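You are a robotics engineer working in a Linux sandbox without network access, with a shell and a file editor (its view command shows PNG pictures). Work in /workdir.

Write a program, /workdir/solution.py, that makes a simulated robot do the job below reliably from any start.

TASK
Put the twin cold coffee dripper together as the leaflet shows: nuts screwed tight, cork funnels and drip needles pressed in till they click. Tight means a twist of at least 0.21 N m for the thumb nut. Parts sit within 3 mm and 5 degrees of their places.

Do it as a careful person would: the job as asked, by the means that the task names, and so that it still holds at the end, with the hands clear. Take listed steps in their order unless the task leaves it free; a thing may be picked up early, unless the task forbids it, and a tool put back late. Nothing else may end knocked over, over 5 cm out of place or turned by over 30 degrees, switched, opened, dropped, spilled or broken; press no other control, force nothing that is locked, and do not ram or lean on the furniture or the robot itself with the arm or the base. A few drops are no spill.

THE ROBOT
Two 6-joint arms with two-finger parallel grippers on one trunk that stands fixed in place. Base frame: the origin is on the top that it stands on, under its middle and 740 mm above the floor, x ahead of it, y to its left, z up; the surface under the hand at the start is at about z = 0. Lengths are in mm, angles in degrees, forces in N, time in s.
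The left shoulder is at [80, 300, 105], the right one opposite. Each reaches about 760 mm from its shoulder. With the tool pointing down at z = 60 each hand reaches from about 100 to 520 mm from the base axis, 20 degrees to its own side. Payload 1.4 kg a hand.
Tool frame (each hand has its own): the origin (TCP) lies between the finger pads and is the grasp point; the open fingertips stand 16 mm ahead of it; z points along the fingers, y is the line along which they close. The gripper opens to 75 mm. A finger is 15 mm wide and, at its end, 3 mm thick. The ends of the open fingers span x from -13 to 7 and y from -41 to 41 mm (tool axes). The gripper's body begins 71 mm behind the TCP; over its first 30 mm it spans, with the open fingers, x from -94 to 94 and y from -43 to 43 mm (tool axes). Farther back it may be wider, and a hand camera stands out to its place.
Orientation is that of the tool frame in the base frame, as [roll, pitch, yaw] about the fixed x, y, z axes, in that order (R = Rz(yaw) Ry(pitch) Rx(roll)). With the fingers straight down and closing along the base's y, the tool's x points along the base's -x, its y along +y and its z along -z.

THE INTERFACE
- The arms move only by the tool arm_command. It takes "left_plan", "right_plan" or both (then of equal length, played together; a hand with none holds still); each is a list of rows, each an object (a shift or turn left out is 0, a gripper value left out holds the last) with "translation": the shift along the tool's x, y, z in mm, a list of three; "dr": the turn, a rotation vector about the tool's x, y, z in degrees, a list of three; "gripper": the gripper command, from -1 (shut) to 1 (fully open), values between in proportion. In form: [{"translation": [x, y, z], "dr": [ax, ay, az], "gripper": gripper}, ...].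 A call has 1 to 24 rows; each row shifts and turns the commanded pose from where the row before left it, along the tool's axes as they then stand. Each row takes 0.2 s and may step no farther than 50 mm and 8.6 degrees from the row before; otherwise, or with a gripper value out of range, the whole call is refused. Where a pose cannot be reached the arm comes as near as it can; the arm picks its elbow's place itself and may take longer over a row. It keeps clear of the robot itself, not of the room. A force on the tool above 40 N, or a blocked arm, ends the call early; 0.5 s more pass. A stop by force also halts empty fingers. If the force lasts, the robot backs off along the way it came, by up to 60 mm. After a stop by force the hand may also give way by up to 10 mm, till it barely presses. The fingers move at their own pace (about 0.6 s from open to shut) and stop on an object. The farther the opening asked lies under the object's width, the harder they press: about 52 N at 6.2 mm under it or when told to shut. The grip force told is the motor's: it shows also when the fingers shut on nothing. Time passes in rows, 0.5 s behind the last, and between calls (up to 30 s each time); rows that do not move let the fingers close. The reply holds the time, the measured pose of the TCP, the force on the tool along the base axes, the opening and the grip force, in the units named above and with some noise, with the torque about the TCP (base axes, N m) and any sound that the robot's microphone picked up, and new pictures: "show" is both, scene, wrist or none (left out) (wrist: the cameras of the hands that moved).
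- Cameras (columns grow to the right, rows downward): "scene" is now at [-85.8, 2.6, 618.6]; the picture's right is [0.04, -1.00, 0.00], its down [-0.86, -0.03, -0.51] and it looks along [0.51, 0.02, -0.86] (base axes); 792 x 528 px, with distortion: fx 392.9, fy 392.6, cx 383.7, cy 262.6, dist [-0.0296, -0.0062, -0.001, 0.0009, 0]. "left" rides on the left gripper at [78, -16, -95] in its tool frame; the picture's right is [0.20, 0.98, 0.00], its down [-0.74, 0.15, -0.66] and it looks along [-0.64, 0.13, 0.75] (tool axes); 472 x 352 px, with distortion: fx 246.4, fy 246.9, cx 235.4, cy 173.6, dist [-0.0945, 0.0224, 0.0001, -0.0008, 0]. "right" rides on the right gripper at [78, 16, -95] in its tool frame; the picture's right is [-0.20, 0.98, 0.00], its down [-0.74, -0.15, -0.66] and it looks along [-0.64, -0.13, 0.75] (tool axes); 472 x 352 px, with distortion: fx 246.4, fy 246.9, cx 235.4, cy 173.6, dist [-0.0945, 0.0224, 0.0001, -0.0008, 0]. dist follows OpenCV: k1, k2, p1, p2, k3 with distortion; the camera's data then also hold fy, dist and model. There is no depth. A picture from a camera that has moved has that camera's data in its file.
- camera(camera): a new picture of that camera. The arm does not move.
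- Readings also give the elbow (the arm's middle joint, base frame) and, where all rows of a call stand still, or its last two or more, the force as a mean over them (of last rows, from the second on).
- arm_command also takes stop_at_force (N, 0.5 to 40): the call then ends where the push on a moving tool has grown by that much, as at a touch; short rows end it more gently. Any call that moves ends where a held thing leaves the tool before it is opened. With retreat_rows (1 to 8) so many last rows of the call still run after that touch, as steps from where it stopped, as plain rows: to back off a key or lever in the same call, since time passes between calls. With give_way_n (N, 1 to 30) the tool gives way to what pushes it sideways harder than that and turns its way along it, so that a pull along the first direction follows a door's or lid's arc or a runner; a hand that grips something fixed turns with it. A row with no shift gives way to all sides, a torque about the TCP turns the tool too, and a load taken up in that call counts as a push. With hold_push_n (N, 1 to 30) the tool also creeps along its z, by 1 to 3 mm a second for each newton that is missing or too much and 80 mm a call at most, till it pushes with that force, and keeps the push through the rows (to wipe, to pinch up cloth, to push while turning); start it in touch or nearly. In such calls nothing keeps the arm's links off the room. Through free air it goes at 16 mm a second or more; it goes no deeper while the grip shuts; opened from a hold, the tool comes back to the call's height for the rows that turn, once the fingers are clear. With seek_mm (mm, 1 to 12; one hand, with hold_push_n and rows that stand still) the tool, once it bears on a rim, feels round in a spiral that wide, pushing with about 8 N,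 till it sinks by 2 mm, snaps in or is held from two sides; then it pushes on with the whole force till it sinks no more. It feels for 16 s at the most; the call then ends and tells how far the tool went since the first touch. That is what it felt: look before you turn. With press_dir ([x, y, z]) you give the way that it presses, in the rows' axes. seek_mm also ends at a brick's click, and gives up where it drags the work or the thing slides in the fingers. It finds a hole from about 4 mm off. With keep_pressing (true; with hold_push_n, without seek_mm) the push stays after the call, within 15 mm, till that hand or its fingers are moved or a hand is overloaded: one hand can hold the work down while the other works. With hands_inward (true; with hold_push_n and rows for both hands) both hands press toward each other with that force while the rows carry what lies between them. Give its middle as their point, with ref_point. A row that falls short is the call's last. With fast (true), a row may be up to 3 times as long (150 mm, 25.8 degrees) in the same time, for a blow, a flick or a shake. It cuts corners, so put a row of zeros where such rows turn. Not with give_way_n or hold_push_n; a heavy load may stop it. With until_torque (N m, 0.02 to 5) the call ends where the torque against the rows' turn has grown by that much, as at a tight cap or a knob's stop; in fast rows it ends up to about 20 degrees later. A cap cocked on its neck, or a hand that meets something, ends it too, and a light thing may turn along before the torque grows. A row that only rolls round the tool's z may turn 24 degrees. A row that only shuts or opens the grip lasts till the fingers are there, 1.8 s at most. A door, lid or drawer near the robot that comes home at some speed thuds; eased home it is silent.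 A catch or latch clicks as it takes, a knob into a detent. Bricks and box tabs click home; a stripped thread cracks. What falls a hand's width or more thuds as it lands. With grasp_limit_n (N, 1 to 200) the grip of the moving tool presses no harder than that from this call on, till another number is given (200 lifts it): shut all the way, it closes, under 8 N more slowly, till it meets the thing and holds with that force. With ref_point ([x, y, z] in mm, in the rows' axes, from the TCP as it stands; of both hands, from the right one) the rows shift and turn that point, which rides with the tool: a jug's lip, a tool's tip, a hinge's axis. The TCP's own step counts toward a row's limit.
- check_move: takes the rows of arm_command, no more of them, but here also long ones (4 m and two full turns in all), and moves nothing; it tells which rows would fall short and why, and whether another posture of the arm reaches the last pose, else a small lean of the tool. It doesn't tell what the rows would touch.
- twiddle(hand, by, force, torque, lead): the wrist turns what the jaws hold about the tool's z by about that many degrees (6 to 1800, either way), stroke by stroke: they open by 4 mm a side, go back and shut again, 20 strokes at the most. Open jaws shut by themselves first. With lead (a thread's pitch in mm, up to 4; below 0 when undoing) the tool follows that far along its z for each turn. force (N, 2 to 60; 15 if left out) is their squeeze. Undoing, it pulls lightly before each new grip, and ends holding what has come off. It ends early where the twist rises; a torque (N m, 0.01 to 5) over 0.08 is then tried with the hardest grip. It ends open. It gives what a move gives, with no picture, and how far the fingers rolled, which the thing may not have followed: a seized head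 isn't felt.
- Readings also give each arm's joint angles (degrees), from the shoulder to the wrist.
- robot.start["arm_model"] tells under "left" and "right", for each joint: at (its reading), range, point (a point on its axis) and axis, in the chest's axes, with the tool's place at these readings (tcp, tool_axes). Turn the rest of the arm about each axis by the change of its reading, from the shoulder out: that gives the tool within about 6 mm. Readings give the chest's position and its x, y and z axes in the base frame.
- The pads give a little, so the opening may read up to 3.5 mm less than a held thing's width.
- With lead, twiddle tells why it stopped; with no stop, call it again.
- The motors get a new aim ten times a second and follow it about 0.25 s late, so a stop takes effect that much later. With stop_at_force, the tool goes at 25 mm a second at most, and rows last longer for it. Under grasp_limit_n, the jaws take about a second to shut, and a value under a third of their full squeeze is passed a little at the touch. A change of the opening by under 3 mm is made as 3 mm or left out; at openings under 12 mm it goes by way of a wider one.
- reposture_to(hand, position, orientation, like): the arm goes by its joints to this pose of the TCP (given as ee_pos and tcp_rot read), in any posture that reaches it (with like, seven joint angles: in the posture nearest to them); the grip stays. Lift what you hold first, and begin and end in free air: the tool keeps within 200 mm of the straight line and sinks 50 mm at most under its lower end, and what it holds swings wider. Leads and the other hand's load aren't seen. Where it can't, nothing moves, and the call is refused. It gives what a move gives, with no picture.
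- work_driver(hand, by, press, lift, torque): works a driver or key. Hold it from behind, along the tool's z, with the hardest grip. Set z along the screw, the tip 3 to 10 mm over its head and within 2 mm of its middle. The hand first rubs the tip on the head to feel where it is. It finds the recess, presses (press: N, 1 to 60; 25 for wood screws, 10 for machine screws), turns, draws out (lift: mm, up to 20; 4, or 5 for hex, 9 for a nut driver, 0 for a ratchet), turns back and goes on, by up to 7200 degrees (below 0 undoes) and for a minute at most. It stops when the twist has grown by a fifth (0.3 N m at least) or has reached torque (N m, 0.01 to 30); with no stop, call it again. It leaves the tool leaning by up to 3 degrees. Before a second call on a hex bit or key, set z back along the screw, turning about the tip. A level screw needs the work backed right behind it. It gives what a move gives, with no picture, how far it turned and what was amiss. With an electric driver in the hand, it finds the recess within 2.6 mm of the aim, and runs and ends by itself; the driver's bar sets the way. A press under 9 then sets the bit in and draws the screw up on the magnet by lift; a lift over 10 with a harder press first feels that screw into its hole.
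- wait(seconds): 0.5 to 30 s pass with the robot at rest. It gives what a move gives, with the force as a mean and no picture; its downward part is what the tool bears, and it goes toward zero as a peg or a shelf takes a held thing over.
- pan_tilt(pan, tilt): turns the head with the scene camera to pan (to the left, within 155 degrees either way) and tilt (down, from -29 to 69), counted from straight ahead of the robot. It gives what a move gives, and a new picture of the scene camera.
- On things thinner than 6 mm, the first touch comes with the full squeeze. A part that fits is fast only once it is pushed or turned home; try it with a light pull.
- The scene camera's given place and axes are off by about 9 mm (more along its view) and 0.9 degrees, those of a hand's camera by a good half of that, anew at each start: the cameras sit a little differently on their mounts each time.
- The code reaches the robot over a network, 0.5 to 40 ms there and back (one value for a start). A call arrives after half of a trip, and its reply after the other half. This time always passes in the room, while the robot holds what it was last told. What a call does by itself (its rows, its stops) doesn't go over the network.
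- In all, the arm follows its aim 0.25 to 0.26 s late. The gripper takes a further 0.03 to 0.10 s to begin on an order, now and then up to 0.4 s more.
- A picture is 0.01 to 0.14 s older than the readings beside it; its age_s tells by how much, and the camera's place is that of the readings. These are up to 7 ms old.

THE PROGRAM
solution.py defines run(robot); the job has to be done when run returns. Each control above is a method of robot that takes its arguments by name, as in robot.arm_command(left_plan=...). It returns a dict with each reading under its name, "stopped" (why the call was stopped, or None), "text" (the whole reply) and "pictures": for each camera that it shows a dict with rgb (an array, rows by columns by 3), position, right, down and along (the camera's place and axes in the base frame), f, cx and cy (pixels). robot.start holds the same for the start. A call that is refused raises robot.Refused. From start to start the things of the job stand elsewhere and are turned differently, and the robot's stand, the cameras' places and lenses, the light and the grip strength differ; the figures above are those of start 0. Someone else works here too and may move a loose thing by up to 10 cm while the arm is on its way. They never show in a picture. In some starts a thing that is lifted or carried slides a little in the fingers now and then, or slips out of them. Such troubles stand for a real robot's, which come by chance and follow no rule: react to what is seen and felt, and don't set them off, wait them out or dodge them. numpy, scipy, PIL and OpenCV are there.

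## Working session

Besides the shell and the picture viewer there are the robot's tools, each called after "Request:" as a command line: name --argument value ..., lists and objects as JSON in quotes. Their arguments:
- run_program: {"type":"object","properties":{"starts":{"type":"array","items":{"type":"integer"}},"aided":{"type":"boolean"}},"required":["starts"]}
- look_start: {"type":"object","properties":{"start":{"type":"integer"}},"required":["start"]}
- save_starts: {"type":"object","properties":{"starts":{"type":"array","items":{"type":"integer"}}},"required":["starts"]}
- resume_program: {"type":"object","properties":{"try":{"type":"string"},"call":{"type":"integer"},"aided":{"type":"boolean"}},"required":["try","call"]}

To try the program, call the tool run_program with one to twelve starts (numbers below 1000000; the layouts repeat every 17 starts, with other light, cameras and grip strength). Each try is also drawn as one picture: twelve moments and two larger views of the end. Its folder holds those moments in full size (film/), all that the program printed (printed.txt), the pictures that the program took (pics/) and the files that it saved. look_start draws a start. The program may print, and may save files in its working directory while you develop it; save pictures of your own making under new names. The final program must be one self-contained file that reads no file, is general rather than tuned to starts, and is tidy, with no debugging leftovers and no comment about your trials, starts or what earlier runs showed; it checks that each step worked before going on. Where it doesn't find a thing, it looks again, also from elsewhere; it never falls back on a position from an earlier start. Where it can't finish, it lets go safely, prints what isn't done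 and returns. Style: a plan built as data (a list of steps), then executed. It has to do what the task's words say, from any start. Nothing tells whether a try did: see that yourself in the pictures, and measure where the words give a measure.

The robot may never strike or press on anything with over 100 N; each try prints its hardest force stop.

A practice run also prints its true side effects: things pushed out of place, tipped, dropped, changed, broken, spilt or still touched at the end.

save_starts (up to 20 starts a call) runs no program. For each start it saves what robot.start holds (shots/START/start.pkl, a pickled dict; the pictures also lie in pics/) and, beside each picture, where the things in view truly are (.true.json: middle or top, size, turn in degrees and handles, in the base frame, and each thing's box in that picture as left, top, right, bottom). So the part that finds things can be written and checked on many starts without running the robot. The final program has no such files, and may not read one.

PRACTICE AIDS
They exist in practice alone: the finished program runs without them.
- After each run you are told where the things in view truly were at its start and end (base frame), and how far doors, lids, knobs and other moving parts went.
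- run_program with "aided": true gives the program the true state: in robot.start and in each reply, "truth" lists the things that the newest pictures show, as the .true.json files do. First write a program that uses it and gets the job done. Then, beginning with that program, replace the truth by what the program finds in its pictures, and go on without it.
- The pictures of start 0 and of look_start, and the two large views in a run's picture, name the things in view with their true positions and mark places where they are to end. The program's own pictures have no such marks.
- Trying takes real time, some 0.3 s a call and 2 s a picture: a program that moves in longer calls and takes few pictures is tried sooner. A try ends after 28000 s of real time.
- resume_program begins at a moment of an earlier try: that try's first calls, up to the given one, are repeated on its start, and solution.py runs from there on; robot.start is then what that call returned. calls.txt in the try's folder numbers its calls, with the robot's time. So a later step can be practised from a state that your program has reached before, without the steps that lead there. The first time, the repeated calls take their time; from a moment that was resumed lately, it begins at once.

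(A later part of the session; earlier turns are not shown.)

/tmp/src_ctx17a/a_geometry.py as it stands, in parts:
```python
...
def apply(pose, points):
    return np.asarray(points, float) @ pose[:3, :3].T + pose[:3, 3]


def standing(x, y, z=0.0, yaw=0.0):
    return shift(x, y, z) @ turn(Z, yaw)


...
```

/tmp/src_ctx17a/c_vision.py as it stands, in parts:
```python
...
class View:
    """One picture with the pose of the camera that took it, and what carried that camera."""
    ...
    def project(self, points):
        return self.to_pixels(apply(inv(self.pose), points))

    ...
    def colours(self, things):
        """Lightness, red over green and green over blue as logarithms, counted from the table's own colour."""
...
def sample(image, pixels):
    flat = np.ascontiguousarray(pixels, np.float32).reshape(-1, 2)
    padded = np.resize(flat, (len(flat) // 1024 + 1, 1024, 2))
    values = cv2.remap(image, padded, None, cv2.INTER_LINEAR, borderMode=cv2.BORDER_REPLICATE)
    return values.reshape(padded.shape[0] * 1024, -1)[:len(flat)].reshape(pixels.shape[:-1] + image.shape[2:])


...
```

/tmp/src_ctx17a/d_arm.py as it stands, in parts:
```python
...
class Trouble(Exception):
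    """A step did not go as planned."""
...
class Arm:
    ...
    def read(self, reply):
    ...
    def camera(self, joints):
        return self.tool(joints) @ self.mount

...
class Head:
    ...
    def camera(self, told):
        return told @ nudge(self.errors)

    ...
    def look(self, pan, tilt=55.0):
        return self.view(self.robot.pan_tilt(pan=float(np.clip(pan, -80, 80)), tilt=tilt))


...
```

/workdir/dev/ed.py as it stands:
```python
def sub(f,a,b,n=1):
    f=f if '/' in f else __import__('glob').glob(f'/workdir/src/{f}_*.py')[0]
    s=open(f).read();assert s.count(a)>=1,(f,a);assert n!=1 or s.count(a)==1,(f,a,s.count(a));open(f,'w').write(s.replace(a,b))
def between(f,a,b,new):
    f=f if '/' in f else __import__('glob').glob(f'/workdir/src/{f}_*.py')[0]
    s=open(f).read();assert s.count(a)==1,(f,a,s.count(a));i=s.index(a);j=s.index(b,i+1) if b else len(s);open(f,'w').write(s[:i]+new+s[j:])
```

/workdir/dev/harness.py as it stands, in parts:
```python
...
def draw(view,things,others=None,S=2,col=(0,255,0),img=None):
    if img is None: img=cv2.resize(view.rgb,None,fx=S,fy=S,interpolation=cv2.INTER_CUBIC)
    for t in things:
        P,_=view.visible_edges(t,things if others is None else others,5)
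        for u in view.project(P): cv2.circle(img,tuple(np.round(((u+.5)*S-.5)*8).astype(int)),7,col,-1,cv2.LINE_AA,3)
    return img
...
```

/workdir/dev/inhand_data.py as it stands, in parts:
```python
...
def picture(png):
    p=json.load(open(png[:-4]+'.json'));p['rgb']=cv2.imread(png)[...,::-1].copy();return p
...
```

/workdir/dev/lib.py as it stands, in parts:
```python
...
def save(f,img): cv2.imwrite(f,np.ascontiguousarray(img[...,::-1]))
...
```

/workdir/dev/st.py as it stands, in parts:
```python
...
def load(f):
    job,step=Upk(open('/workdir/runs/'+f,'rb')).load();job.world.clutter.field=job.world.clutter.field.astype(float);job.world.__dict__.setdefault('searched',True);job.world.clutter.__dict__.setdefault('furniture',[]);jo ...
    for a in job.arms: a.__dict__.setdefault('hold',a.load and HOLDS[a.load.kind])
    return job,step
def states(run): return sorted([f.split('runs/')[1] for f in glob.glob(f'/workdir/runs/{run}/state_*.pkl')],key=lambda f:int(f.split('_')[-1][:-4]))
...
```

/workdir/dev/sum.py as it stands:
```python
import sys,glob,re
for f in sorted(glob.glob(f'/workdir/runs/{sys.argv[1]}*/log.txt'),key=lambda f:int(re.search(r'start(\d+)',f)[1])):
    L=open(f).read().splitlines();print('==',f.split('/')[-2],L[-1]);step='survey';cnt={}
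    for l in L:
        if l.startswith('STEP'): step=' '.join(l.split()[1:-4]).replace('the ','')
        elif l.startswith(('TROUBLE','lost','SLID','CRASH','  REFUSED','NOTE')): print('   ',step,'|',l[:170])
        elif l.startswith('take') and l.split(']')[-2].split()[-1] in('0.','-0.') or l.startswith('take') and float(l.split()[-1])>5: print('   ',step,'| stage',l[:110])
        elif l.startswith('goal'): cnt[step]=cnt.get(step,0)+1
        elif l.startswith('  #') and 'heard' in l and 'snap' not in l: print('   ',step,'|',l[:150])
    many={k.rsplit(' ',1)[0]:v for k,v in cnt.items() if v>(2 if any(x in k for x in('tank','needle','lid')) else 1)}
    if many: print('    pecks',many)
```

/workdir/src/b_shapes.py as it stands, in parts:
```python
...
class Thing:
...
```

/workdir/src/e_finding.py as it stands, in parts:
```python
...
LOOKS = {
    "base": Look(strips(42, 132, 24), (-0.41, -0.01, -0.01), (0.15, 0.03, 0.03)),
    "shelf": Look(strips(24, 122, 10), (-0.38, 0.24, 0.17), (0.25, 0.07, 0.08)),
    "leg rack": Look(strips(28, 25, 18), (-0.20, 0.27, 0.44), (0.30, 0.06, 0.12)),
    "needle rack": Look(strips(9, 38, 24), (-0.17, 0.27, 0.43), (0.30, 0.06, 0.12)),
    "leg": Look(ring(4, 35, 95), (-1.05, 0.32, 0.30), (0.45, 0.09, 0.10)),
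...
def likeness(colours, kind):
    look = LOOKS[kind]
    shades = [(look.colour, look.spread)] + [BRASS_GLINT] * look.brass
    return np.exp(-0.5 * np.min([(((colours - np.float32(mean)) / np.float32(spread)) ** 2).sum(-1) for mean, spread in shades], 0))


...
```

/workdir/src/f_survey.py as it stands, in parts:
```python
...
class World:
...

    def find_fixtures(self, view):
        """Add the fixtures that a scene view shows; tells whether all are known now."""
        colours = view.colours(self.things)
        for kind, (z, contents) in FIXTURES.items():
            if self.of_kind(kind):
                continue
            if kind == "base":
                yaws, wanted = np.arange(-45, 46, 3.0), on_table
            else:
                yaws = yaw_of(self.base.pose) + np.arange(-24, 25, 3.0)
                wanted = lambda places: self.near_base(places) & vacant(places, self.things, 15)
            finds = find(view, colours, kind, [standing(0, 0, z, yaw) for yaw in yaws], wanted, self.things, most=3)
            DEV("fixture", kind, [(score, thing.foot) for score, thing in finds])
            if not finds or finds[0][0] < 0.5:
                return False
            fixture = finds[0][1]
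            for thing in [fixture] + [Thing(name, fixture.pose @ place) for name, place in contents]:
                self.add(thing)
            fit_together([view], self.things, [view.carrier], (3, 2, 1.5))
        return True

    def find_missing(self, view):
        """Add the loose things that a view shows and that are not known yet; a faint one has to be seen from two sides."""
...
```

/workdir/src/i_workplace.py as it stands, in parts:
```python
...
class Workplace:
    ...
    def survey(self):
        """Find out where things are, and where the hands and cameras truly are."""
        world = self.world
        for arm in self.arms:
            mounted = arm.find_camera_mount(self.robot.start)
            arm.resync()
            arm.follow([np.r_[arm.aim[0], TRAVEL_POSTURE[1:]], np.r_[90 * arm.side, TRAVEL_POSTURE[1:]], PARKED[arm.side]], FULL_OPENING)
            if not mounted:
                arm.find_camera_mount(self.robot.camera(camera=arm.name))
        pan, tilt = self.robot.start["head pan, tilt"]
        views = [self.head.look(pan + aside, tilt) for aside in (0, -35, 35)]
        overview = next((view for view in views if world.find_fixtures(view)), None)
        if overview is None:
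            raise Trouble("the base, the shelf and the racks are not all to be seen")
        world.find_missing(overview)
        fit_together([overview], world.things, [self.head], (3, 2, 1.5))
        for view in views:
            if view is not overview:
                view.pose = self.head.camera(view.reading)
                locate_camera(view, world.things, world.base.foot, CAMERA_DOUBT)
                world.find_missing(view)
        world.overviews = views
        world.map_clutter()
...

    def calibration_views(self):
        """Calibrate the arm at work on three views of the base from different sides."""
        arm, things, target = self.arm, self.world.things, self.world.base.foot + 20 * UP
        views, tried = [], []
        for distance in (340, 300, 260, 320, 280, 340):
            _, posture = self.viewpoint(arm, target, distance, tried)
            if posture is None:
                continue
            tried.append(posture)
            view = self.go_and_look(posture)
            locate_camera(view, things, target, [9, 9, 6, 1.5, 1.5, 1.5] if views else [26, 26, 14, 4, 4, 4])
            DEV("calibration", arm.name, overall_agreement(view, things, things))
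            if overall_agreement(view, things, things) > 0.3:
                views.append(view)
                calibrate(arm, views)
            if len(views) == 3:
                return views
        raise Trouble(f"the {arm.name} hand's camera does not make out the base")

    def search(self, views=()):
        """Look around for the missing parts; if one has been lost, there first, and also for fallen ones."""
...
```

Request:
run_program --starts '[77,78,79,80,81,82,83,84,87,88]' --aided true

```text
start 77: the program ran to its end; ended at 1286 s after 622 calls; force stops 0; side effects: none; picture: runs/065_start77/film.png
truly, at the start (base frame, mm): dripper shelf middle [245.0, 270.0, 17.0], turned -90.0 degrees; dripper leg middle [490.0, 320.0, 76.0], turned -90.0 degrees; coffee flask middle [485.0, 500.0, 36.0], turned -78.0 degrees; grounds cup middle [130.0, 560.0, 34.0], turned 94.0 degrees; mesh filter middle [490.0, 402.0, 30.0], turned 72.0 degrees; water tank middle [337.0, 571.0, 48.0], turned -70.0 degrees; tank lid middle [628.0, 606.0, 8.0], turned -56.0 degrees; dripper leg middle [490.0, 220.0, 76.0], turned -90.0 degrees; coffee flask middle [313.0, 47.0, 36.0], turned 12.0 degrees; grounds cup middle [587.0, 3.0, 34.0], turned -97.0 degrees; mesh filter middle [472.0, 146.0, 30.0], turned 153.0 degrees; water tank middle [494.0, -27.0, 48.0], turned -59.0 degrees; tank lid middle [464.0, 66.0, 8.0], turned 7.0 degrees; cork funnel middle [325.0, 473.0, 8.0], turned 128.0 degrees; thumb nut middle [218.0, 483.0, 8.0], turned -111.0 degrees; drip needle middle [230.0, 83.0, 52.0], turned 90.0 degrees
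truly, at the end (base frame, mm): dripper shelf middle [370.0, 270.0, 131.0], turned -89.0 degrees; dripper leg middle [370.0, 385.0, 80.0], turned -91.0 degrees; coffee flask middle [371.0, 219.0, 55.0], turned -165.0 degrees; grounds cup middle [369.0, 321.0, 152.0], turned 24.0 degrees; water tank middle [370.0, 322.0, 226.0], turned -110.0 degrees; tank lid middle [371.0, 221.0, 275.0], turned -87.0 degrees; dripper leg middle [370.0, 155.0, 80.0], turned -91.0 degrees; coffee flask middle [371.0, 321.0, 55.0], turned 63.0 degrees; grounds cup middle [370.0, 221.0, 152.0], turned -87.0 degrees; water tank middle [371.0, 221.0, 226.0], turned -86.0 degrees; tank lid middle [370.0, 322.0, 275.0], turned 28.0 degrees; cork funnel middle [371.0, 321.0, 92.0], turned 178.0 degrees; thumb nut middle [370.0, 385.0, 144.0], turned -166.0 degrees; drip needle middle [370.0, 322.0, 256.0], turned 161.0 degrees; cork funnel middle [371.0, 219.0, 92.0], turned 18.0 degrees; thumb nut middle [370.0, 155.0, 144.0], turned -143.0 degrees

start 78: the program ran to its end; ended at 1253 s after 578 calls; force stops 0; side effects: none; picture: runs/065_start78/film.png
truly, at the start (base frame, mm): dripper shelf middle [245.0, 20.0, 17.0], turned -90.0 degrees; dripper leg middle [490.0, 70.0, 76.0], turned -90.0 degrees; coffee flask middle [260.0, 315.0, 36.0], turned -119.0 degrees; grounds cup middle [348.0, 271.0, 34.0], turned -67.0 degrees; mesh filter middle [131.0, 164.0, 30.0], turned -144.0 degrees; water tank middle [609.0, 327.0, 48.0], turned -33.0 degrees; tank lid middle [491.0, 266.0, 8.0], turned 89.0 degrees; dripper leg middle [490.0, -30.0, 76.0], turned -90.0 degrees; coffee flask middle [292.0, -273.0, 36.0], turned 155.0 degrees; grounds cup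 middle [382.0, -276.0, 34.0], turned 5.0 degrees; mesh filter middle [165.0, -211.0, 30.0], turned -17.0 degrees; water tank middle [498.0, -263.0, 48.0], turned 155.0 degrees; tank lid middle [639.0, -257.0, 8.0], turned -95.0 degrees; cork funnel middle [151.0, -7.0, 8.0], turned 86.0 degrees; thumb nut middle [186.0, 318.0, 8.0], turned -141.0 degrees; drip needle middle [230.0, -167.0, 52.0], turned 90.0 degrees
truly, at the end (base frame, mm): dripper shelf middle [370.0, 20.0, 131.0], turned -89.0 degrees; dripper leg middle [370.0, 135.0, 80.0], turned -90.0 degrees; coffee flask middle [370.0, 70.0, 55.0], turned -169.0 degrees; grounds cup middle [371.0, -29.0, 152.0], turned -118.0 degrees; water tank middle [371.0, -28.0, 226.0], turned -93.0 degrees; tank lid middle [370.0, 70.0, 275.0], turned 49.0 degrees; dripper leg middle [370.0, -95.0, 80.0], turned -91.0 degrees; coffee flask middle [370.0, -29.0, 55.0], turned -174.0 degrees; grounds cup middle [369.0, 70.0, 152.0], turned 55.0 degrees; water tank middle [369.0, 69.0, 226.0], turned -165.0 degrees; tank lid middle [371.0, -28.0, 275.0], turned -85.0 degrees; cork funnel middle [370.0, 70.0, 92.0], turned 115.0 degrees; thumb nut middle [370.0, 135.0, 144.0], turned 126.0 degrees; drip needle middle [369.0, 69.0, 256.0], turned 123.0 degrees; cork funnel middle [370.0, -29.0, 92.0], turned -155.0 degrees; thumb nut middle [370.0, -95.0, 144.0], turned 165.0 degrees

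start 79: the program ran to its end; ended at 1256 s after 587 calls; force stops 0; side effects: none; picture: runs/065_start79/film.png
truly, at the start (base frame, mm): dripper shelf middle [245.0, -30.0, 17.0], turned -90.0 degrees; dripper leg middle [490.0, 20.0, 76.0], turned -90.0 degrees; coffee flask middle [279.0, 182.0, 36.0], turned 114.0 degrees; grounds cup middle [477.0, 263.0, 34.0], turned -100.0 degrees; mesh filter middle [117.0, 0.0, 30.0], turned -94.0 degrees; water tank middle [248.0, 361.0, 48.0], turned -39.0 degrees; tank lid middle [479.0, 155.0, 8.0], turned 102.0 degrees; dripper leg middle [490.0, -80.0, 76.0], turned -90.0 degrees; coffee flask middle [463.0, -242.0, 36.0], turned -105.0 degrees; grounds cup middle [49.0, -126.0, 34.0], turned -123.0 degrees; mesh filter middle [157.0, -202.0, 30.0], turned 9.0 degrees; water tank middle [519.0, -340.0, 48.0], turned -102.0 degrees; tank lid middle [390.0, -329.0, 8.0], turned -72.0 degrees; cork funnel middle [117.0, 117.0, 8.0], turned -144.0 degrees; thumb nut middle [412.0, 285.0, 8.0], turned -70.0 degrees; drip needle middle [230.0, -217.0, 52.0], turned 90.0 degrees
truly, at the end (base frame, mm): dripper shelf middle [371.0, -30.0, 131.0], turned -90.0 degrees; dripper leg middle [370.0, -145.0, 80.0], turned -90.0 degrees; coffee flask middle [371.0, -81.0, 55.0], turned 95.0 degrees; grounds cup middle [371.0, 19.0, 152.0], turned -158.0 degrees; water tank middle [370.0, 18.0, 226.0], turned -139.0 degrees; tank lid middle [371.0, 18.0, 275.0], turned 85.0 degrees; dripper leg middle [370.0, 85.0, 80.0], turned -90.0 degrees; coffee flask middle [371.0, 21.0, 55.0], turned -65.0 degrees; grounds cup middle [371.0, -79.0, 152.0], turned -30.0 degrees; water tank middle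 [370.0, -79.0, 226.0], turned -81.0 degrees; tank lid middle [371.0, -78.0, 275.0], turned -42.0 degrees; cork funnel middle [371.0, 21.0, 92.0], turned 176.0 degrees; thumb nut middle [370.0, -145.0, 144.0], turned -134.0 degrees; drip needle middle [370.0, 18.0, 256.0], turned 122.0 degrees; cork funnel middle [371.0, -81.0, 92.0], turned 114.0 degrees; thumb nut middle [370.0, 85.0, 144.0], turned 140.0 degrees

start 80: the program ran to its end; ended at 1137 s after 533 calls; force stops 0; side effects: none; picture: runs/065_start80/film.png
truly, at the start (base frame, mm): dripper shelf middle [245.0, 70.0, 17.0], turned -90.0 degrees; dripper leg middle [490.0, 120.0, 76.0], turned -90.0 degrees; coffee flask middle [532.0, 351.0, 36.0], turned -130.0 degrees; grounds cup middle [207.0, 459.0, 34.0], turned -34.0 degrees; mesh filter middle [406.0, 339.0, 30.0], turned -125.0 degrees; water tank middle [568.0, 444.0, 48.0], turned -60.0 degrees; tank lid middle [481.0, 196.0, 8.0], turned -70.0 degrees; dripper leg middle [490.0, 20.0, 76.0], turned -90.0 degrees; coffee flask middle [400.0, -132.0, 36.0], turned 75.0 degrees; grounds cup middle [508.0, -236.0, 34.0], turned -15.0 degrees; mesh filter middle [106.0, -88.0, 30.0], turned -176.0 degrees; water tank middle [414.0, -224.0, 48.0], turned 160.0 degrees; tank lid middle [159.0, -193.0, 8.0], turned 148.0 degrees; cork funnel middle [161.0, 258.0, 8.0], turned -64.0 degrees; thumb nut middle [158.0, 170.0, 8.0], turned 134.0 degrees; drip needle middle [230.0, -117.0, 52.0], turned 90.0 degrees
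truly, at the end (base frame, mm): dripper shelf middle [370.0, 71.0, 131.0], turned -90.0 degrees; dripper leg middle [370.0, 185.0, 80.0], turned -90.0 degrees; coffee flask middle [371.0, 120.0, 55.0], turned 171.0 degrees; grounds cup middle [370.0, 120.0, 152.0], turned -113.0 degrees; water tank middle [371.0, 120.0, 226.0], turned -159.0 degrees; tank lid middle [371.0, 20.0, 275.0], turned -30.0 degrees; dripper leg middle [370.0, -45.0, 80.0], turned -90.0 degrees; coffee flask middle [370.0, 20.0, 55.0], turned 55.0 degrees; grounds cup middle [371.0, 21.0, 152.0], turned 5.0 degrees; water tank middle [371.0, 20.0, 226.0], turned -150.0 degrees; tank lid middle [371.0, 119.0, 275.0], turned -94.0 degrees; cork funnel middle [370.0, 20.0, 92.0], turned -114.0 degrees; thumb nut middle [370.0, -45.0, 144.0], turned 62.0 degrees; drip needle middle [371.0, 120.0, 256.0], turned 151.0 degrees; cork funnel middle [371.0, 120.0, 92.0], turned 63.0 degrees; thumb nut middle [370.0, 185.0, 144.0], turned -130.0 degrees

start 81: the program ran to its end; ended at 1059 s after 534 calls; force stops 0; side effects: none; picture: runs/065_start81/film.png
truly, at the start (base frame, mm): dripper shelf middle [245.0, 270.0, 17.0], turned -90.0 degrees; dripper leg middle [490.0, 320.0, 76.0], turned -90.0 degrees; coffee flask middle [191.0, 646.0, 36.0], turned -82.0 degrees; grounds cup middle [421.0, 526.0, 34.0], turned -170.0 degrees; mesh filter middle [296.0, 523.0, 30.0], turned -8.0 degrees; water tank middle [513.0, 605.0, 48.0], turned -169.0 degrees; tank lid middle [480.0, 399.0, 8.0], turned 105.0 degrees; dripper leg middle [490.0, 220.0, 76.0], turned -90.0 degrees; coffee flask middle [100.0, 83.0, 36.0], turned -38.0 degrees; grounds cup middle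 [136.0, 177.0, 34.0], turned 80.0 degrees; mesh filter middle [385.0, 53.0, 30.0], turned -177.0 degrees; water tank middle [607.0, -58.0, 48.0], turned 0.0 degrees; tank lid middle [505.0, -26.0, 8.0], turned -97.0 degrees; cork funnel middle [78.0, 484.0, 8.0], turned 118.0 degrees; thumb nut middle [156.0, 384.0, 8.0], turned 158.0 degrees; drip needle middle [230.0, 83.0, 52.0], turned 90.0 degrees
truly, at the end (base frame, mm): dripper shelf middle [370.0, 269.0, 131.0], turned -90.0 degrees; dripper leg middle [370.0, 385.0, 80.0], turned -90.0 degrees; coffee flask middle [371.0, 319.0, 55.0], turned -152.0 degrees; grounds cup middle [371.0, 319.0, 152.0], turned 160.0 degrees; water tank middle [371.0, 320.0, 226.0], turned 101.0 degrees; tank lid middle [371.0, 220.0, 275.0], turned 155.0 degrees; dripper leg middle [370.0, 155.0, 80.0], turned -91.0 degrees; coffee flask middle [371.0, 220.0, 55.0], turned 13.0 degrees; grounds cup middle [371.0, 220.0, 152.0], turned 121.0 degrees; water tank middle [371.0, 219.0, 226.0], turned 22.0 degrees; tank lid middle [371.0, 320.0, 275.0], turned -47.0 degrees; cork funnel middle [371.0, 220.0, 92.0], turned 8.0 degrees; thumb nut middle [370.0, 155.0, 144.0], turned 25.0 degrees; drip needle middle [371.0, 320.0, 256.0], turned 134.0 degrees; cork funnel middle [371.0, 319.0, 92.0], turned 168.0 degrees; thumb nut middle [370.0, 385.0, 144.0], turned -168.0 degrees

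start 82: the program ran to its end; ended at 1140 s after 563 calls; force stops 0; side effects: none; picture: runs/065_start82/film.png
truly, at the start (base frame, mm): dripper shelf middle [245.0, 270.0, 17.0], turned -90.0 degrees; dripper leg middle [490.0, 320.0, 76.0], turned -90.0 degrees; coffee flask middle [321.0, 595.0, 36.0], turned 24.0 degrees; grounds cup middle [472.0, 596.0, 34.0], turned 162.0 degrees; mesh filter middle [253.0, 502.0, 30.0], turned 87.0 degrees; water tank middle [588.0, 541.0, 48.0], turned 108.0 degrees; tank lid middle [409.0, 469.0, 8.0], turned 70.0 degrees; dripper leg middle [490.0, 220.0, 76.0], turned -90.0 degrees; coffee flask middle [364.0, 56.0, 36.0], turned 1.0 degrees; grounds cup middle [343.0, -46.0, 34.0], turned -60.0 degrees; mesh filter middle [489.0, 141.0, 30.0], turned -91.0 degrees; water tank middle [451.0, 63.0, 48.0], turned -82.0 degrees; tank lid middle [149.0, -10.0, 8.0], turned 108.0 degrees; cork funnel middle [75.0, 496.0, 8.0], turned -133.0 degrees; thumb nut middle [308.0, 456.0, 8.0], turned 174.0 degrees; drip needle middle [230.0, 83.0, 52.0], turned 90.0 degrees
truly, at the end (base frame, mm): dripper shelf middle [370.0, 269.0, 131.0], turned -90.0 degrees; dripper leg middle [370.0, 385.0, 80.0], turned -90.0 degrees; coffee flask middle [369.0, 221.0, 55.0], turned -47.0 degrees; grounds cup middle [371.0, 220.0, 152.0], turned 62.0 degrees; water tank middle [371.0, 220.0, 226.0], turned 119.0 degrees; tank lid middle [371.0, 220.0, 275.0], turned 89.0 degrees; dripper leg middle [370.0, 155.0, 80.0], turned -90.0 degrees; coffee flask middle [371.0, 320.0, 55.0], turned 21.0 degrees; grounds cup middle [371.0, 319.0, 152.0], turned 9.0 degrees; water tank middle [371.0, 319.0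, 226.0], turned -53.0 degrees; tank lid middle [372.0, 318.0, 275.0], turned 167.0 degrees; cork funnel middle [371.0, 320.0, 92.0], turned 126.0 degrees; thumb nut middle [370.0, 385.0, 144.0], turned 104.0 degrees; drip needle middle [371.0, 319.0, 256.0], turned 131.0 degrees; cork funnel middle [369.0, 221.0, 92.0], turned -98.0 degrees; thumb nut middle [370.0, 155.0, 144.0], turned 14.0 degrees

start 83: the program ran to its end; ended at 36 s after 10 calls; force stops 0; side effects: none; picture: runs/065_start83/film.png
truly, at the start (base frame, mm): dripper shelf middle [245.0, 170.0, 17.0], turned -90.0 degrees; dripper leg middle [490.0, 220.0, 76.0], turned -90.0 degrees; coffee flask middle [185.0, 427.0, 36.0], turned -37.0 degrees; grounds cup middle [514.0, 551.0, 34.0], turned -114.0 degrees; mesh filter middle [266.0, 544.0, 30.0], turned 178.0 degrees; water tank middle [304.0, 373.0, 48.0], turned 159.0 degrees; dripper leg middle [490.0, 120.0, 76.0], turned -90.0 degrees; coffee flask middle [54.0, 100.0, 36.0], turned 1.0 degrees; grounds cup middle [368.0, -137.0, 34.0], turned 44.0 degrees; mesh filter middle [479.0, -15.0, 30.0], turned -82.0 degrees; water tank middle [553.0, -165.0, 48.0], turned 84.0 degrees; tank lid middle [352.0, -40.0, 8.0], turned -127.0 degrees; cork funnel middle [452.0, 442.0, 8.0], turned 168.0 degrees; thumb nut middle [166.0, 264.0, 8.0], turned 162.0 degrees; drip needle middle [230.0, -17.0, 52.0], turned 90.0 degrees; cork funnel middle [127.0, -138.0, 8.0], turned 11.0 degrees
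truly, at the end (base frame, mm): dripper shelf middle [245.0, 170.0, 17.0], turned -90.0 degrees; dripper leg middle [490.0, 220.0, 76.0], turned -90.0 degrees; coffee flask middle [185.0, 427.0, 36.0], turned -37.0 degrees; grounds cup middle [514.0, 551.0, 34.0], turned -114.0 degrees; mesh filter middle [266.0, 544.0, 30.0], turned 178.0 degrees; water tank middle [304.0, 373.0, 48.0], turned 159.0 degrees; tank lid middle [548.0, 437.0, 8.0], turned 160.0 degrees; dripper leg middle [490.0, 120.0, 76.0], turned -90.0 degrees; coffee flask middle [54.0, 100.0, 36.0], turned 1.0 degrees; grounds cup middle [368.0, -137.0, 34.0], turned 44.0 degrees; mesh filter middle [479.0, -15.0, 30.0], turned -82.0 degrees; water tank middle [553.0, -165.0, 48.0], turned 84.0 degrees; tank lid middle [352.0, -40.0, 8.0], turned -127.0 degrees; cork funnel middle [452.0, 442.0, 8.0], turned 168.0 degrees; thumb nut middle [166.0, 264.0, 8.0], turned 162.0 degrees; drip needle middle [230.0, -17.0, 52.0], turned 90.0 degrees
Stopped, because the base, the shelf and the racks are not all to be seen. Not done: fit the left flask, fit the right flask, fit the left cork, press the left cork, fit the right cork, press the right cork, fit the left leg, fit the right leg, fit the shelf, fit the left nut, tighten the left nut, fit the right nut, tighten the right nut, fit the left cup, fit the right cup, fit the left filter, fit the right filter, fit the left tank, fit the right tank, fit the left needle, press the left needle, fit the right needle, press the right needle, fit the left lid, fit the right lid.

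start 84: the program ran to its end; ended at 1091 s after 530 calls; force stops 0; side effects: none; picture: runs/065_start84/film.png
truly, at the start (base frame, mm): dripper shelf middle [245.0, 270.0, 17.0], turned -90.0 degrees; dripper leg middle [490.0, 320.0, 76.0], turned -90.0 degrees; coffee flask middle [279.0, 643.0, 36.0], turned 8.0 degrees; grounds cup middle [119.0, 487.0, 34.0], turned 65.0 degrees; mesh filter middle [396.0, 480.0, 30.0], turned 103.0 degrees; water tank middle [481.0, 470.0, 48.0], turned -125.0 degrees; tank lid middle [500.0, 586.0, 8.0], turned 31.0 degrees; dripper leg middle [490.0, 220.0, 76.0], turned -90.0 degrees; coffee flask middle [134.0, -31.0, 36.0], turned 81.0 degrees; grounds cup middle [372.0, 64.0, 34.0], turned 167.0 degrees; mesh filter middle [236.0, -35.0, 30.0], turned 154.0 degrees; water tank middle [579.0, -7.0, 48.0], turned 132.0 degrees; tank lid middle [476.0, 147.0, 8.0], turned 161.0 degrees; cork funnel middle [309.0, 551.0, 8.0], turned -173.0 degrees; thumb nut middle [411.0, 550.0, 8.0], turned -92.0 degrees; drip needle middle [230.0, 83.0, 52.0], turned 90.0 degrees
truly, at the end (base frame, mm): dripper shelf middle [371.0, 270.0, 131.0], turned -90.0 degrees; dripper leg middle [370.0, 385.0, 80.0], turned -90.0 degrees; coffee flask middle [371.0, 221.0, 55.0], turned -33.0 degrees; grounds cup middle [371.0, 320.0, 152.0], turned -24.0 degrees; water tank middle [371.0, 320.0, 226.0], turned -125.0 degrees; tank lid middle [372.0, 320.0, 275.0], turned -21.0 degrees; dripper leg middle [370.0, 155.0, 80.0], turned -90.0 degrees; coffee flask middle [371.0, 320.0, 55.0], turned -180.0 degrees; grounds cup middle [371.0, 220.0, 152.0], turned 116.0 degrees; water tank middle [371.0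, 219.0, 226.0], turned 121.0 degrees; tank lid middle [371.0, 220.0, 275.0], turned 81.0 degrees; cork funnel middle [371.0, 221.0, 92.0], turned -123.0 degrees; thumb nut middle [370.0, 386.0, 144.0], turned -115.0 degrees; drip needle middle [371.0, 320.0, 256.0], turned 132.0 degrees; cork funnel middle [371.0, 320.0, 92.0], turned 74.0 degrees; thumb nut middle [370.0, 155.0, 144.0], turned -113.0 degrees

start 87: the program ran to its end; ended at 1257 s after 588 calls; force stops 0; side effects: none; picture: runs/065_start87/film.png
truly, at the start (base frame, mm): dripper shelf middle [245.0, 70.0, 17.0], turned -90.0 degrees; dripper leg middle [490.0, 120.0, 76.0], turned -90.0 degrees; coffee flask middle [132.0, 145.0, 36.0], turned 112.0 degrees; grounds cup middle [560.0, 452.0, 34.0], turned -27.0 degrees; mesh filter middle [481.0, 207.0, 30.0], turned 110.0 degrees; water tank middle [289.0, 406.0, 48.0], turned -1.0 degrees; tank lid middle [273.0, 300.0, 8.0], turned -64.0 degrees; dripper leg middle [490.0, 20.0, 76.0], turned -90.0 degrees; coffee flask middle [673.0, -226.0, 36.0], turned 113.0 degrees; grounds cup middle [480.0, -226.0, 34.0], turned 100.0 degrees; mesh filter middle [576.0, -207.0, 30.0], turned 156.0 degrees; water tank middle [334.0, -258.0, 48.0], turned -173.0 degrees; tank lid middle [372.0, -126.0, 8.0], turned 105.0 degrees; cork funnel middle [166.0, 247.0, 8.0], turned -10.0 degrees; thumb nut middle [455.0, 301.0, 8.0], turned -140.0 degrees; drip needle middle [230.0, -117.0, 52.0], turned 90.0 degrees
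truly, at the end (base frame, mm): dripper shelf middle [370.0, 70.0, 131.0], turned -89.0 degrees; dripper leg middle [370.0, 185.0, 80.0], turned -90.0 degrees; coffee flask middle [370.0, 119.0, 55.0], turned 72.0 degrees; grounds cup middle [371.0, 20.0, 152.0], turned -137.0 degrees; water tank middle [371.0, 121.0, 226.0], turned -61.0 degrees; tank lid middle [371.0, 121.0, 275.0], turned -122.0 degrees; dripper leg middle [370.0, -45.0, 80.0], turned 90.0 degrees; coffee flask middle [369.0, 21.0, 55.0], turned 158.0 degrees; grounds cup middle [370.0, 121.0, 152.0], turned 160.0 degrees; water tank middle [372.0, 20.0, 226.0], turned -163.0 degrees; tank lid middle [372.0, 21.0, 275.0], turned 95.0 degrees; cork funnel middle [369.0, 21.0, 92.0], turned -19.0 degrees; thumb nut middle [370.0, -45.0, 144.0], turned 148.0 degrees; drip needle middle [371.0, 121.0, 256.0], turned 120.0 degrees; cork funnel middle [370.0, 119.0, 92.0], turned -13.0 degrees; thumb nut middle [370.0, 185.0, 144.0], turned -63.0 degrees

start 88: the program ran to its end; ended at 724 s after 318 calls; force stops 0; side effects: none; picture: runs/065_start88/film.png
truly, at the start (base frame, mm): dripper shelf middle [245.0, 270.0, 17.0], turned -90.0 degrees; dripper leg middle [490.0, 320.0, 76.0], turned -90.0 degrees; coffee flask middle [464.0, 511.0, 36.0], turned -108.0 degrees; grounds cup middle [537.0, 651.0, 34.0], turned 123.0 degrees; mesh filter middle [361.0, 496.0, 30.0], turned 90.0 degrees; water tank middle [549.0, 530.0, 48.0], turned 88.0 degrees; tank lid middle [484.0, 407.0, 8.0], turned -155.0 degrees; dripper leg middle [490.0, 220.0, 76.0], turned -90.0 degrees; coffee flask middle [314.0, -58.0, 36.0], turned 2.0 degrees; grounds cup middle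 [407.0, -22.0, 34.0], turned -90.0 degrees; mesh filter middle [141.0, -57.0, 30.0], turned 78.0 degrees; water tank middle [485.0, 17.0, 48.0], turned 166.0 degrees; tank lid middle [610.0, -41.0, 8.0], turned 166.0 degrees; cork funnel middle [193.0, 475.0, 8.0], turned 160.0 degrees; drip needle middle [230.0, 83.0, 52.0], turned 90.0 degrees; cork funnel middle [392.0, 58.0, 8.0], turned 76.0 degrees
truly, at the end (base frame, mm): dripper shelf middle [370.0, 269.0, 131.0], turned -90.0 degrees; dripper leg middle [370.0, 385.0, 80.0], turned -91.0 degrees; coffee flask middle [371.0, 320.0, 55.0], turned -139.0 degrees; grounds cup middle [519.0, 735.0, 34.0], turned 124.0 degrees; mesh filter middle [361.0, 496.0, 30.0], turned 90.0 degrees; water tank middle [549.0, 530.0, 48.0], turned 88.0 degrees; dripper leg middle [370.0, 155.0, 80.0], turned -91.0 degrees; coffee flask middle [369.0, 220.0, 55.0], turned 82.0 degrees; grounds cup middle [369.0, 319.0, 152.0], turned -50.0 degrees; mesh filter middle [141.0, -57.0, 30.0], turned 78.0 degrees; water tank middle [485.0, 17.0, 48.0], turned 166.0 degrees; tank lid middle [610.0, -41.0, 8.0], turned 166.0 degrees; cork funnel middle [371.0, 320.0, 92.0], turned 100.0 degrees; thumb nut middle [370.0, 155.0, 144.0], turned -118.0 degrees; drip needle middle [230.0, 83.0, 52.0], turned 90.0 degrees; cork funnel middle [369.0, 220.0, 92.0], turned -4.0 degrees
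Stopped, because neither hand can get at the cup. Not done: fit the right cup, fit the left filter, fit the right filter, fit the left tank, fit the right tank, fit the left needle, press the left needle, fit the right needle, press the right needle, fit the left lid, fit the right lid.
```

```bash
cd /workdir && python3 dev/sum.py 065 | cut -c1-200; grep -v "^  #" runs/065_start83/log.txt | cut -c1-300 | head -30; ls runs/065_start83/pics
```

```text
== 065_start77 END sim 1285.8 real 2080 cpu 126 rss 339
    fit right leg state_126.pkl | SLID [  8.12  -0.04 -18.37] 20.11
    fit right leg state_126.pkl | TROUBLE fit the right leg the leg has slid in the fingers
    fit right leg state_126.pkl | SLID [-0.26  3.57 -3.62] 7.44
    fit right leg state_142.pkl | SLID [ 2.23 -0.17 -6.8 ] 9.81
    fit right leg state_142.pkl | TROUBLE fit the right leg the leg has slid in the fingers
    fit left cup state_329.pkl | SLID [-0.51 -2.26 -5.7 ] 76.11
    fit left cup state_329.pkl | TROUBLE fit the left cup the cup has slid in the fingers
    fit right tank state_427.pkl |   #446 arm_command left t=955.7 real=3.2 rows=4 F=[0.6, 0.6, 1.1] w=75.0 {'heard': 'thud'}
    fit right tank state_427.pkl | lost tank [371.34 224.07 179.  ]
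    fit right tank state_427.pkl | TROUBLE fit the right tank the tank is not in its place
    fit right tank state_451.pkl | stage take tank [142.21 251.34   0.  ] right 33.87 38.0 110.0 to [140. -60.   0.] 0.0
    fit right tank state_451.pkl | TROUBLE fit the right tank the right arm fell short
    fit right tank state_465.pkl | stage take tank [138.48 254.83   0.  ] right 35.06 38.0 130.0 to [140. -60.   0.] 0.0
    pecks {'fit right leg': 2, 'fit right tank': 3}
== 065_start78 END sim 1252.6 real 1952 cpu 96 rss 329
    fit right leg state_140.pkl | SLID [-4.15  0.02 -4.7 ] 10.4
    fit right leg state_140.pkl | TROUBLE fit the right leg the leg has slid in the fingers
    fit left nut state_193.pkl | lost nut [475.55 143.93   0.  ]
    pecks {'fit right flask': 2}
== 065_start79 END sim 1255.6 real 1985 cpu 101 rss 332
    fit right leg state_136.pkl | SLID [8.49 0.08 1.35] 5.51
    fit right leg state_136.pkl | TROUBLE fit the right leg the leg has slid in the fingers
    fit right nut state_252.pkl | stage take nut [409.75 287.51  -0.  ] left 41.36 30.0 -120.0 to [220. 220.   0.] 0.0
== 065_start80 END sim 1137.3 real 1866 cpu 91 rss 340
== 065_start81 END sim 1058.6 real 1756 cpu 87 rss 329
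== 065_start82 END sim 1140.4 real 1939 cpu 100 rss 333
    fit right cork state_84.pkl | stage take cork [621.76   2.    -0.  ] left 33.94 46.0 0.0 to [140. 600.   0.] 0.0
    fit right cup state_331.pkl | SLID [ 3.16 -0.07  2.2 ] 10.24
    fit right cup state_331.pkl | TROUBLE fit the right cup the cup has slid in the fingers
    pecks {'fit left flask': 2}
== 065_start83 END sim 35.9 real 67 cpu 16 rss 190
== 065_start84 END sim 1090.7 real 1851 cpu 102 rss 334
    fit right nut state_212.pkl | stage take nut [138.61 266.27  -0.  ] left 39.09 15.0 20.0 to [260. 540.   0.] 0.0
    fit right lid state_499.pkl | TROUBLE fit the right lid the left hand has come down on something
    pecks {'fit right needle': 4}
== 065_start87 END sim 1256.8 real 2011 cpu 101 rss 333
    fit right leg state_143.pkl | SLID [-4.55 -0.8  -8.35] 8.56
    fit right leg state_143.pkl | TROUBLE fit the right leg the leg has slid in the fingers
    pecks {'fit right flask': 2}
== 065_start88 END sim 724.0 real 1186 cpu 71 rss 332
    fit right cup state_296.pkl | lost cup [535.83 653.56   0.  ]
    fit right cup state_296.pkl | TROUBLE fit the right cup neither hand can get at the cup
    fit right cup state_301.pkl | TROUBLE fit the right cup neither hand can get at the cup
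    fit right cup state_303.pkl | TROUBLE fit the right cup neither hand can get at the cup
    fit right cup state_305.pkl | TROUBLE fit the right cup neither hand can get at the cup
    fit right cup state_307.pkl | TROUBLE fit the right cup neither hand can get at the cup
    fit right cup state_309.pkl | TROUBLE fit the right cup neither hand can get at the cup
    fit right cup state_311.pkl | TROUBLE fit the right cup neither hand can get at the cup
    fit right cup state_313.pkl | TROUBLE fit the right cup neither hand can get at the cup
cwd /workdir/runs/065_start83
fixture base [(np.float64(0.40880219189493533), array([348.27, 156.02,   0.  ])), (np.float64(0.24811993534952181), array([348.92, 139.57,   0.  ])), (np.float64(0.12158432236483244), array([347.99, 172.81,   0.  ]))]
fixture base [(np.float64(0.3740787722997593), array([347.66, 167.91,   0.  ])), (np.float64(0.28901744324772294), array([345.88, 150.52,   0.  ])), (np.float64(0.17523445745355024), array([348.63,  79.13,   0.  ]))]
fixture base [(np.float64(0.33984964166494097), array([345.98, 160.12,   0.  ])), (np.float64(0.18780622244182246), array([346.6 ,  92.99,   0.  ])), (np.float64(0.1543365821198543), array([346.65,  72.62,   0.  ]))]
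FINAL [('shelf', [245.0, 170.0, 17.0], 0), ('leg', [490.0, 220.0, 76.0], 0), ('flask', [185.0, 427.0, 36.0], 0), ('cup', [514.0, 551.0, 34.0], 0), ('filter', [266.0, 544.0, 30.0], 0), ('tank', [304.0, 373.0, 48.0], 0), ('lid', [548.0, 437.0, 8.0], 0), ('leg', [490.0, 120.0, 76.0], 0), ('flask', [54.
END sim 35.9 real 67 cpu 16 rss 190
000_left.json
000_left.png
000_right.json
000_right.png
000_scene.json
000_scene.png
009_scene.json
009_scene.png
010_scene.json
010_scene.png
011_scene.json
011_scene.png
012_scene.json
012_scene.png
```

```bash
cd /workdir && export OMP_NUM_THREADS=1 OPENBLAS_NUM_THREADS=1; grep -n "class Head" -A40 src/d_arm.py; cat > /tmp/z.py <<'E'
exec(open('/workdir/dev/st.py').read())
p=picture('/workdir/runs/065_start83/pics/009_scene.png');v=View(p)
print(v.pose)
col=v.colours([]);t=likeness(col,'base')
b=Thing('base',standing(348,158,0,0))
print(np.median(sample(col,v.project(apply(b.pose,LOOKS['base'].probes))),0))
save('/tmp/m.png',np.hstack([draw(v,[b],S=1),np.dstack([np.uint8(t*255)]*3)]))
E
python3 /tmp/z.py
```

```text
262:class Head:
263-    """The scene camera on its mast."""
264-
265-    ERROR_SPREAD = np.array([6, 6, 8, 0.5, 0.5, 0.5])  # shift and tilt of the camera on its mount
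266-
267-    def __init__(self, robot, arms):
268-        self.robot, self.arms = robot, arms
269-        self.errors = np.zeros(6)
270-
271-    def camera(self, told):
272-        return told @ nudge(self.errors)
273-
274-    def view(self, reply):
275-        view = View(reply["pictures"]["scene"], self)
276-        view.pose = self.camera(view.reading)
277-        for arm in self.arms:
278-            view.mask_balls(arm.body_balls() + [0, 0, 0, 8])
279-        return view
280-
281-    def look(self, pan, tilt=55.0):
282-        return self.view(self.robot.pan_tilt(pan=float(np.clip(pan, -80, 80)), tilt=tilt))
283-
284-
285-def within_range(joints):
286-    if np.isnan(joints).any():
287-        raise Trouble("the arm is too short for that")
288-    return np.clip(joints, JOINT_RANGE[:, 0] + 0.3, JOINT_RANGE[:, 1] - 0.3)
289-
290-
291-def fits_rows(poses, pace):
292-    steps = inv(poses[:-1]) @ poses[1:]
293-    return norm(steps[:, :3, 3], axis=1).max() <= 45 * pace and norm(rotation_vector(steps), axis=1).max() <= 8 * pace
294-
295-
296-# ---------------------------------------------------------------------------
297-# Keeping clear of things
298-# ---------------------------------------------------------------------------
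299-ROBOT_BODY = [Thing("mast", standing(-40, 0), Shape([Round(52, 0, 700)]))] + [
300-    Thing("arm foot", standing(60, side * ARM_SPACING), Shape([Round(50, 0, 130), Block(36, 100, 0, 6)])) for side in (1, -1)]
301-KEEP_OUT = [Thing("mast", standing(-20, 0), Shape([Round(60, 0, 700)]))] + [  # the body as the robot guards it
302-    Thing("arm foot", standing(66, side * ARM_SPACING), Shape([Round(56, 0, 110), Block(43, 118, 0, 58)])) for side in (1, -1)]
[[  0.27  -0.83   0.5  -81.6 ]
 [ -0.96  -0.23   0.14  21.5 ]
 [ -0.    -0.52  -0.86 607.4 ]
 [  0.     0.     0.     1.  ]]
[-0.34 -0.   -0.01]
```

View /tmp/m.png

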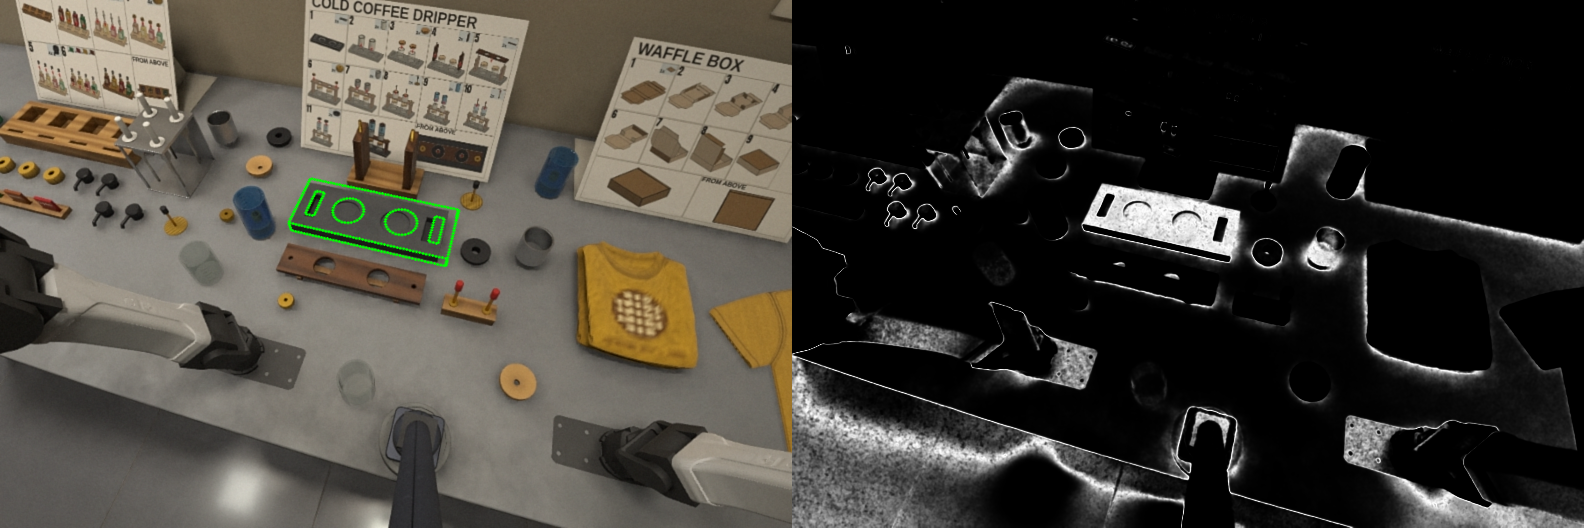

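```bash
cd /workdir && export OMP_NUM_THREADS=1 OPENBLAS_NUM_THREADS=1; cat > /tmp/z.py <<'E'
exec(open('/workdir/dev/st.py').read())
import collections
R=collections.defaultdict(list)
for f in sorted(glob.glob('/workdir/runs/0[4-6]*/log.txt')):
    seen=set()
    for l in open(f):
        m=re.match(r'fixture ([a-z ]+) \[\(np.float64\(([\d.]+)\)(.*)',l)
        if m:
            second=re.search(r'float64\(([\d.]+)\)',m[3]);R[m[1]].append((round(float(m[2]),2),second and round(float(second[1]),2),f.split('/')[-2]))
for k,v in R.items():
    v=sorted(set((a,b,c[4:]) for a,b,c in v),key=lambda x:x[0]);print(k,len(v),v[:9],'max second',max(x[1] or 0 for x in v))
E=[]
for r in sorted(glob.glob('/workdir/runs/0[56]*')):
    s=states(r.split('/')[-1])
    if s and int(s[0].split('_')[-1][:-4])<60:
        job,_=load(s[0]);E.append(job.head.errors)
E=np.array(E);print(E.mean(0),E.std(0),E.min(0),E.max(0))
E
python3 /tmp/z.py
```

```text
base 85 [(0.34, 0.19, 'start83'), (0.37, 0.29, 'start83'), (0.41, 0.25, 'start83'), (0.61, 0.34, 'start67'), (0.74, 0.3, 'start32'), (0.75, 0.39, 'start58'), (0.75, 0.23, 'start82'), (0.75, 0.32, 'start47'), (0.75, 0.32, 'start75')] max second 0.41
shelf 81 [(0.69, 0.3, 'start23'), (0.69, 0.26, 'start21'), (0.7, 0.25, 'start72'), (0.7, 0.31, 'start27'), (0.7, 0.3, 'start45'), (0.7, 0.25, 'start40'), (0.71, 0.3, 'start57'), (0.71, 0.23, 'start38'), (0.72, 0.31, 'start68')] max second 0.39
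leg rack 82 [(0.56, 0.2, 'start48'), (0.57, 0.27, 'start47'), (0.58, 0.31, 'start56'), (0.58, 0.31, 'start71'), (0.58, 0.35, 'start22'), (0.58, 0.25, 'start37'), (0.59, 0.29, 'start39'), (0.59, 0.34, 'start26'), (0.59, 0.3, 'start5')] max second 0.52
needle rack 85 [(0.65, 0.27, 'start21'), (0.66, 0.28, 'start23'), (0.66, 0.17, 'start10'), (0.67, 0.16, 'start27'), (0.67, 0.24, 'start68'), (0.67, 0.24, 'start72'), (0.67, 0.28, 'start22'), (0.68, 0.26, 'start17'), (0.68, 0.25, 'start74')] max second 0.36
[ 0.34 -0.63  0.8  -0.09 -0.02 -0.02] [1.96 2.98 7.53 0.33 0.4  0.35] [ -3.65  -9.43 -15.54  -0.98  -0.99  -0.78] [ 4.95  7.23 15.58  0.56  0.88  0.84]
```

```bash
cd /workdir && export OMP_NUM_THREADS=1 OPENBLAS_NUM_THREADS=1; cat > /tmp/e.py <<'E'
exec(open('/workdir/dev/ed.py').read())
sub('f','''    def find_fixtures(self, view):
        """Add the fixtures that a scene view shows; tells whether all are known now."""
''','''    def find_fixtures(self, view, least):
        """Add the fixtures that a scene view shows with the least credit or more; tells whether all are known now."""
''')
sub('f','if not finds or finds[0][0] < 0.5:','if not finds or finds[0][0] < least:')
between('i','''        pan, tilt = self.robot.start["head pan, tilt"]''','''        world.find_missing(overview)''','''        overview, views = self.find_fixtures()
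''')
sub('i','''    def calibration_views(self):''','''    def find_fixtures(self):
        """Look over the table till the fixtures are found. Returns the view that showed the last of them, and its like."""
        pan = self.robot.start["head pan, tilt"][0]
        for tilt, least in (self.robot.start["head pan, tilt"][1], 0.52), (52, 0.46), (60, 0.36):
            views = [self.head.look(pan + aside, tilt) for aside in (0, -35, 35)]
            for view, depth in product(views, (0, -16, 16, -32, 32)):  # by which the camera may be off along its view
                if not self.world.things:
                    self.head.errors[Z] = depth
                elif depth:
                    continue
                view.pose = self.head.camera(view.reading)
                if self.world.find_fixtures(view, least):
                    return view, views
        raise Trouble("the base, the shelf and the racks are not all to be seen")

    def calibration_views(self):''')
E
python3 /tmp/e.py; sed -n 1,30p src/a_geometry.py; sed -n 68,90p src/i_workplace.py; cat dev/ed.py
```

```text
from contextlib import suppress
from copy import copy
from dataclasses import dataclass, field, replace

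import cv2
import numpy as np
from scipy import ndimage
from scipy.optimize import least_squares
from scipy.spatial.transform import Rotation

# ---------------------------------------------------------------------------
# Poses: 4 x 4 matrices, lengths in mm, angles in degrees
# ---------------------------------------------------------------------------
X, Y, Z = 0, 1, 2
UP = np.array([0.0, 0.0, 1.0])
norm = np.linalg.norm
inv = np.linalg.inv


def turn(axis, angle):
    """Rotation about a coordinate axis; an array of angles gives a stack of poses."""
    angle = np.radians(angle)
    pose = np.zeros(np.shape(angle) + (4, 4))
    i, j = (axis + 1) % 3, (axis + 2) % 3
    pose[..., axis, axis] = pose[..., 3, 3] = 1
    pose[..., i, i] = pose[..., j, j] = np.cos(angle)
    pose[..., j, i] = np.sin(angle)
    pose[..., i, j] = -np.sin(angle)
    return pose

        options = [(*self.viewpoint(arm, target, distance, eyes=[view.eye for view in earlier]), arm) for arm in self.arms]
        merit, posture, arm = max(options, key=lambda option: option[0] + 12 * (option[2] is self.arm))
        if posture is not None:
            self.use(arm)
            return self.go_and_look(posture, FULL_OPENING)

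    def look_from_head(self, target):
        self.park()
        view = self.head.look(np.degrees(np.arctan2(target[1], target[0] + 40)))
        locate_camera(view, self.world.things, self.world.base.foot, CAMERA_DOUBT)
        return view

    def survey(self):
        """Find out where things are, and where the hands and cameras truly are."""
        world = self.world
        for arm in self.arms:
            mounted = arm.find_camera_mount(self.robot.start)
            arm.resync()
            arm.follow([np.r_[arm.aim[0], TRAVEL_POSTURE[1:]], np.r_[90 * arm.side, TRAVEL_POSTURE[1:]], PARKED[arm.side]], FULL_OPENING)
            if not mounted:
                arm.find_camera_mount(self.robot.camera(camera=arm.name))
        overview, views = self.find_fixtures()
        world.find_missing(overview)
def sub(f,a,b,n=1):
    f=f if '/' in f else __import__('glob').glob(f'/workdir/src/{f}_*.py')[0]
    s=open(f).read();assert s.count(a)>=1,(f,a);assert n!=1 or s.count(a)==1,(f,a,s.count(a));open(f,'w').write(s.replace(a,b))
def between(f,a,b,new):
    f=f if '/' in f else __import__('glob').glob(f'/workdir/src/{f}_*.py')[0]
    s=open(f).read();assert s.count(a)==1,(f,a,s.count(a));i=s.index(a);j=s.index(b,i+1) if b else len(s);open(f,'w').write(s[:i]+new+s[j:])
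```

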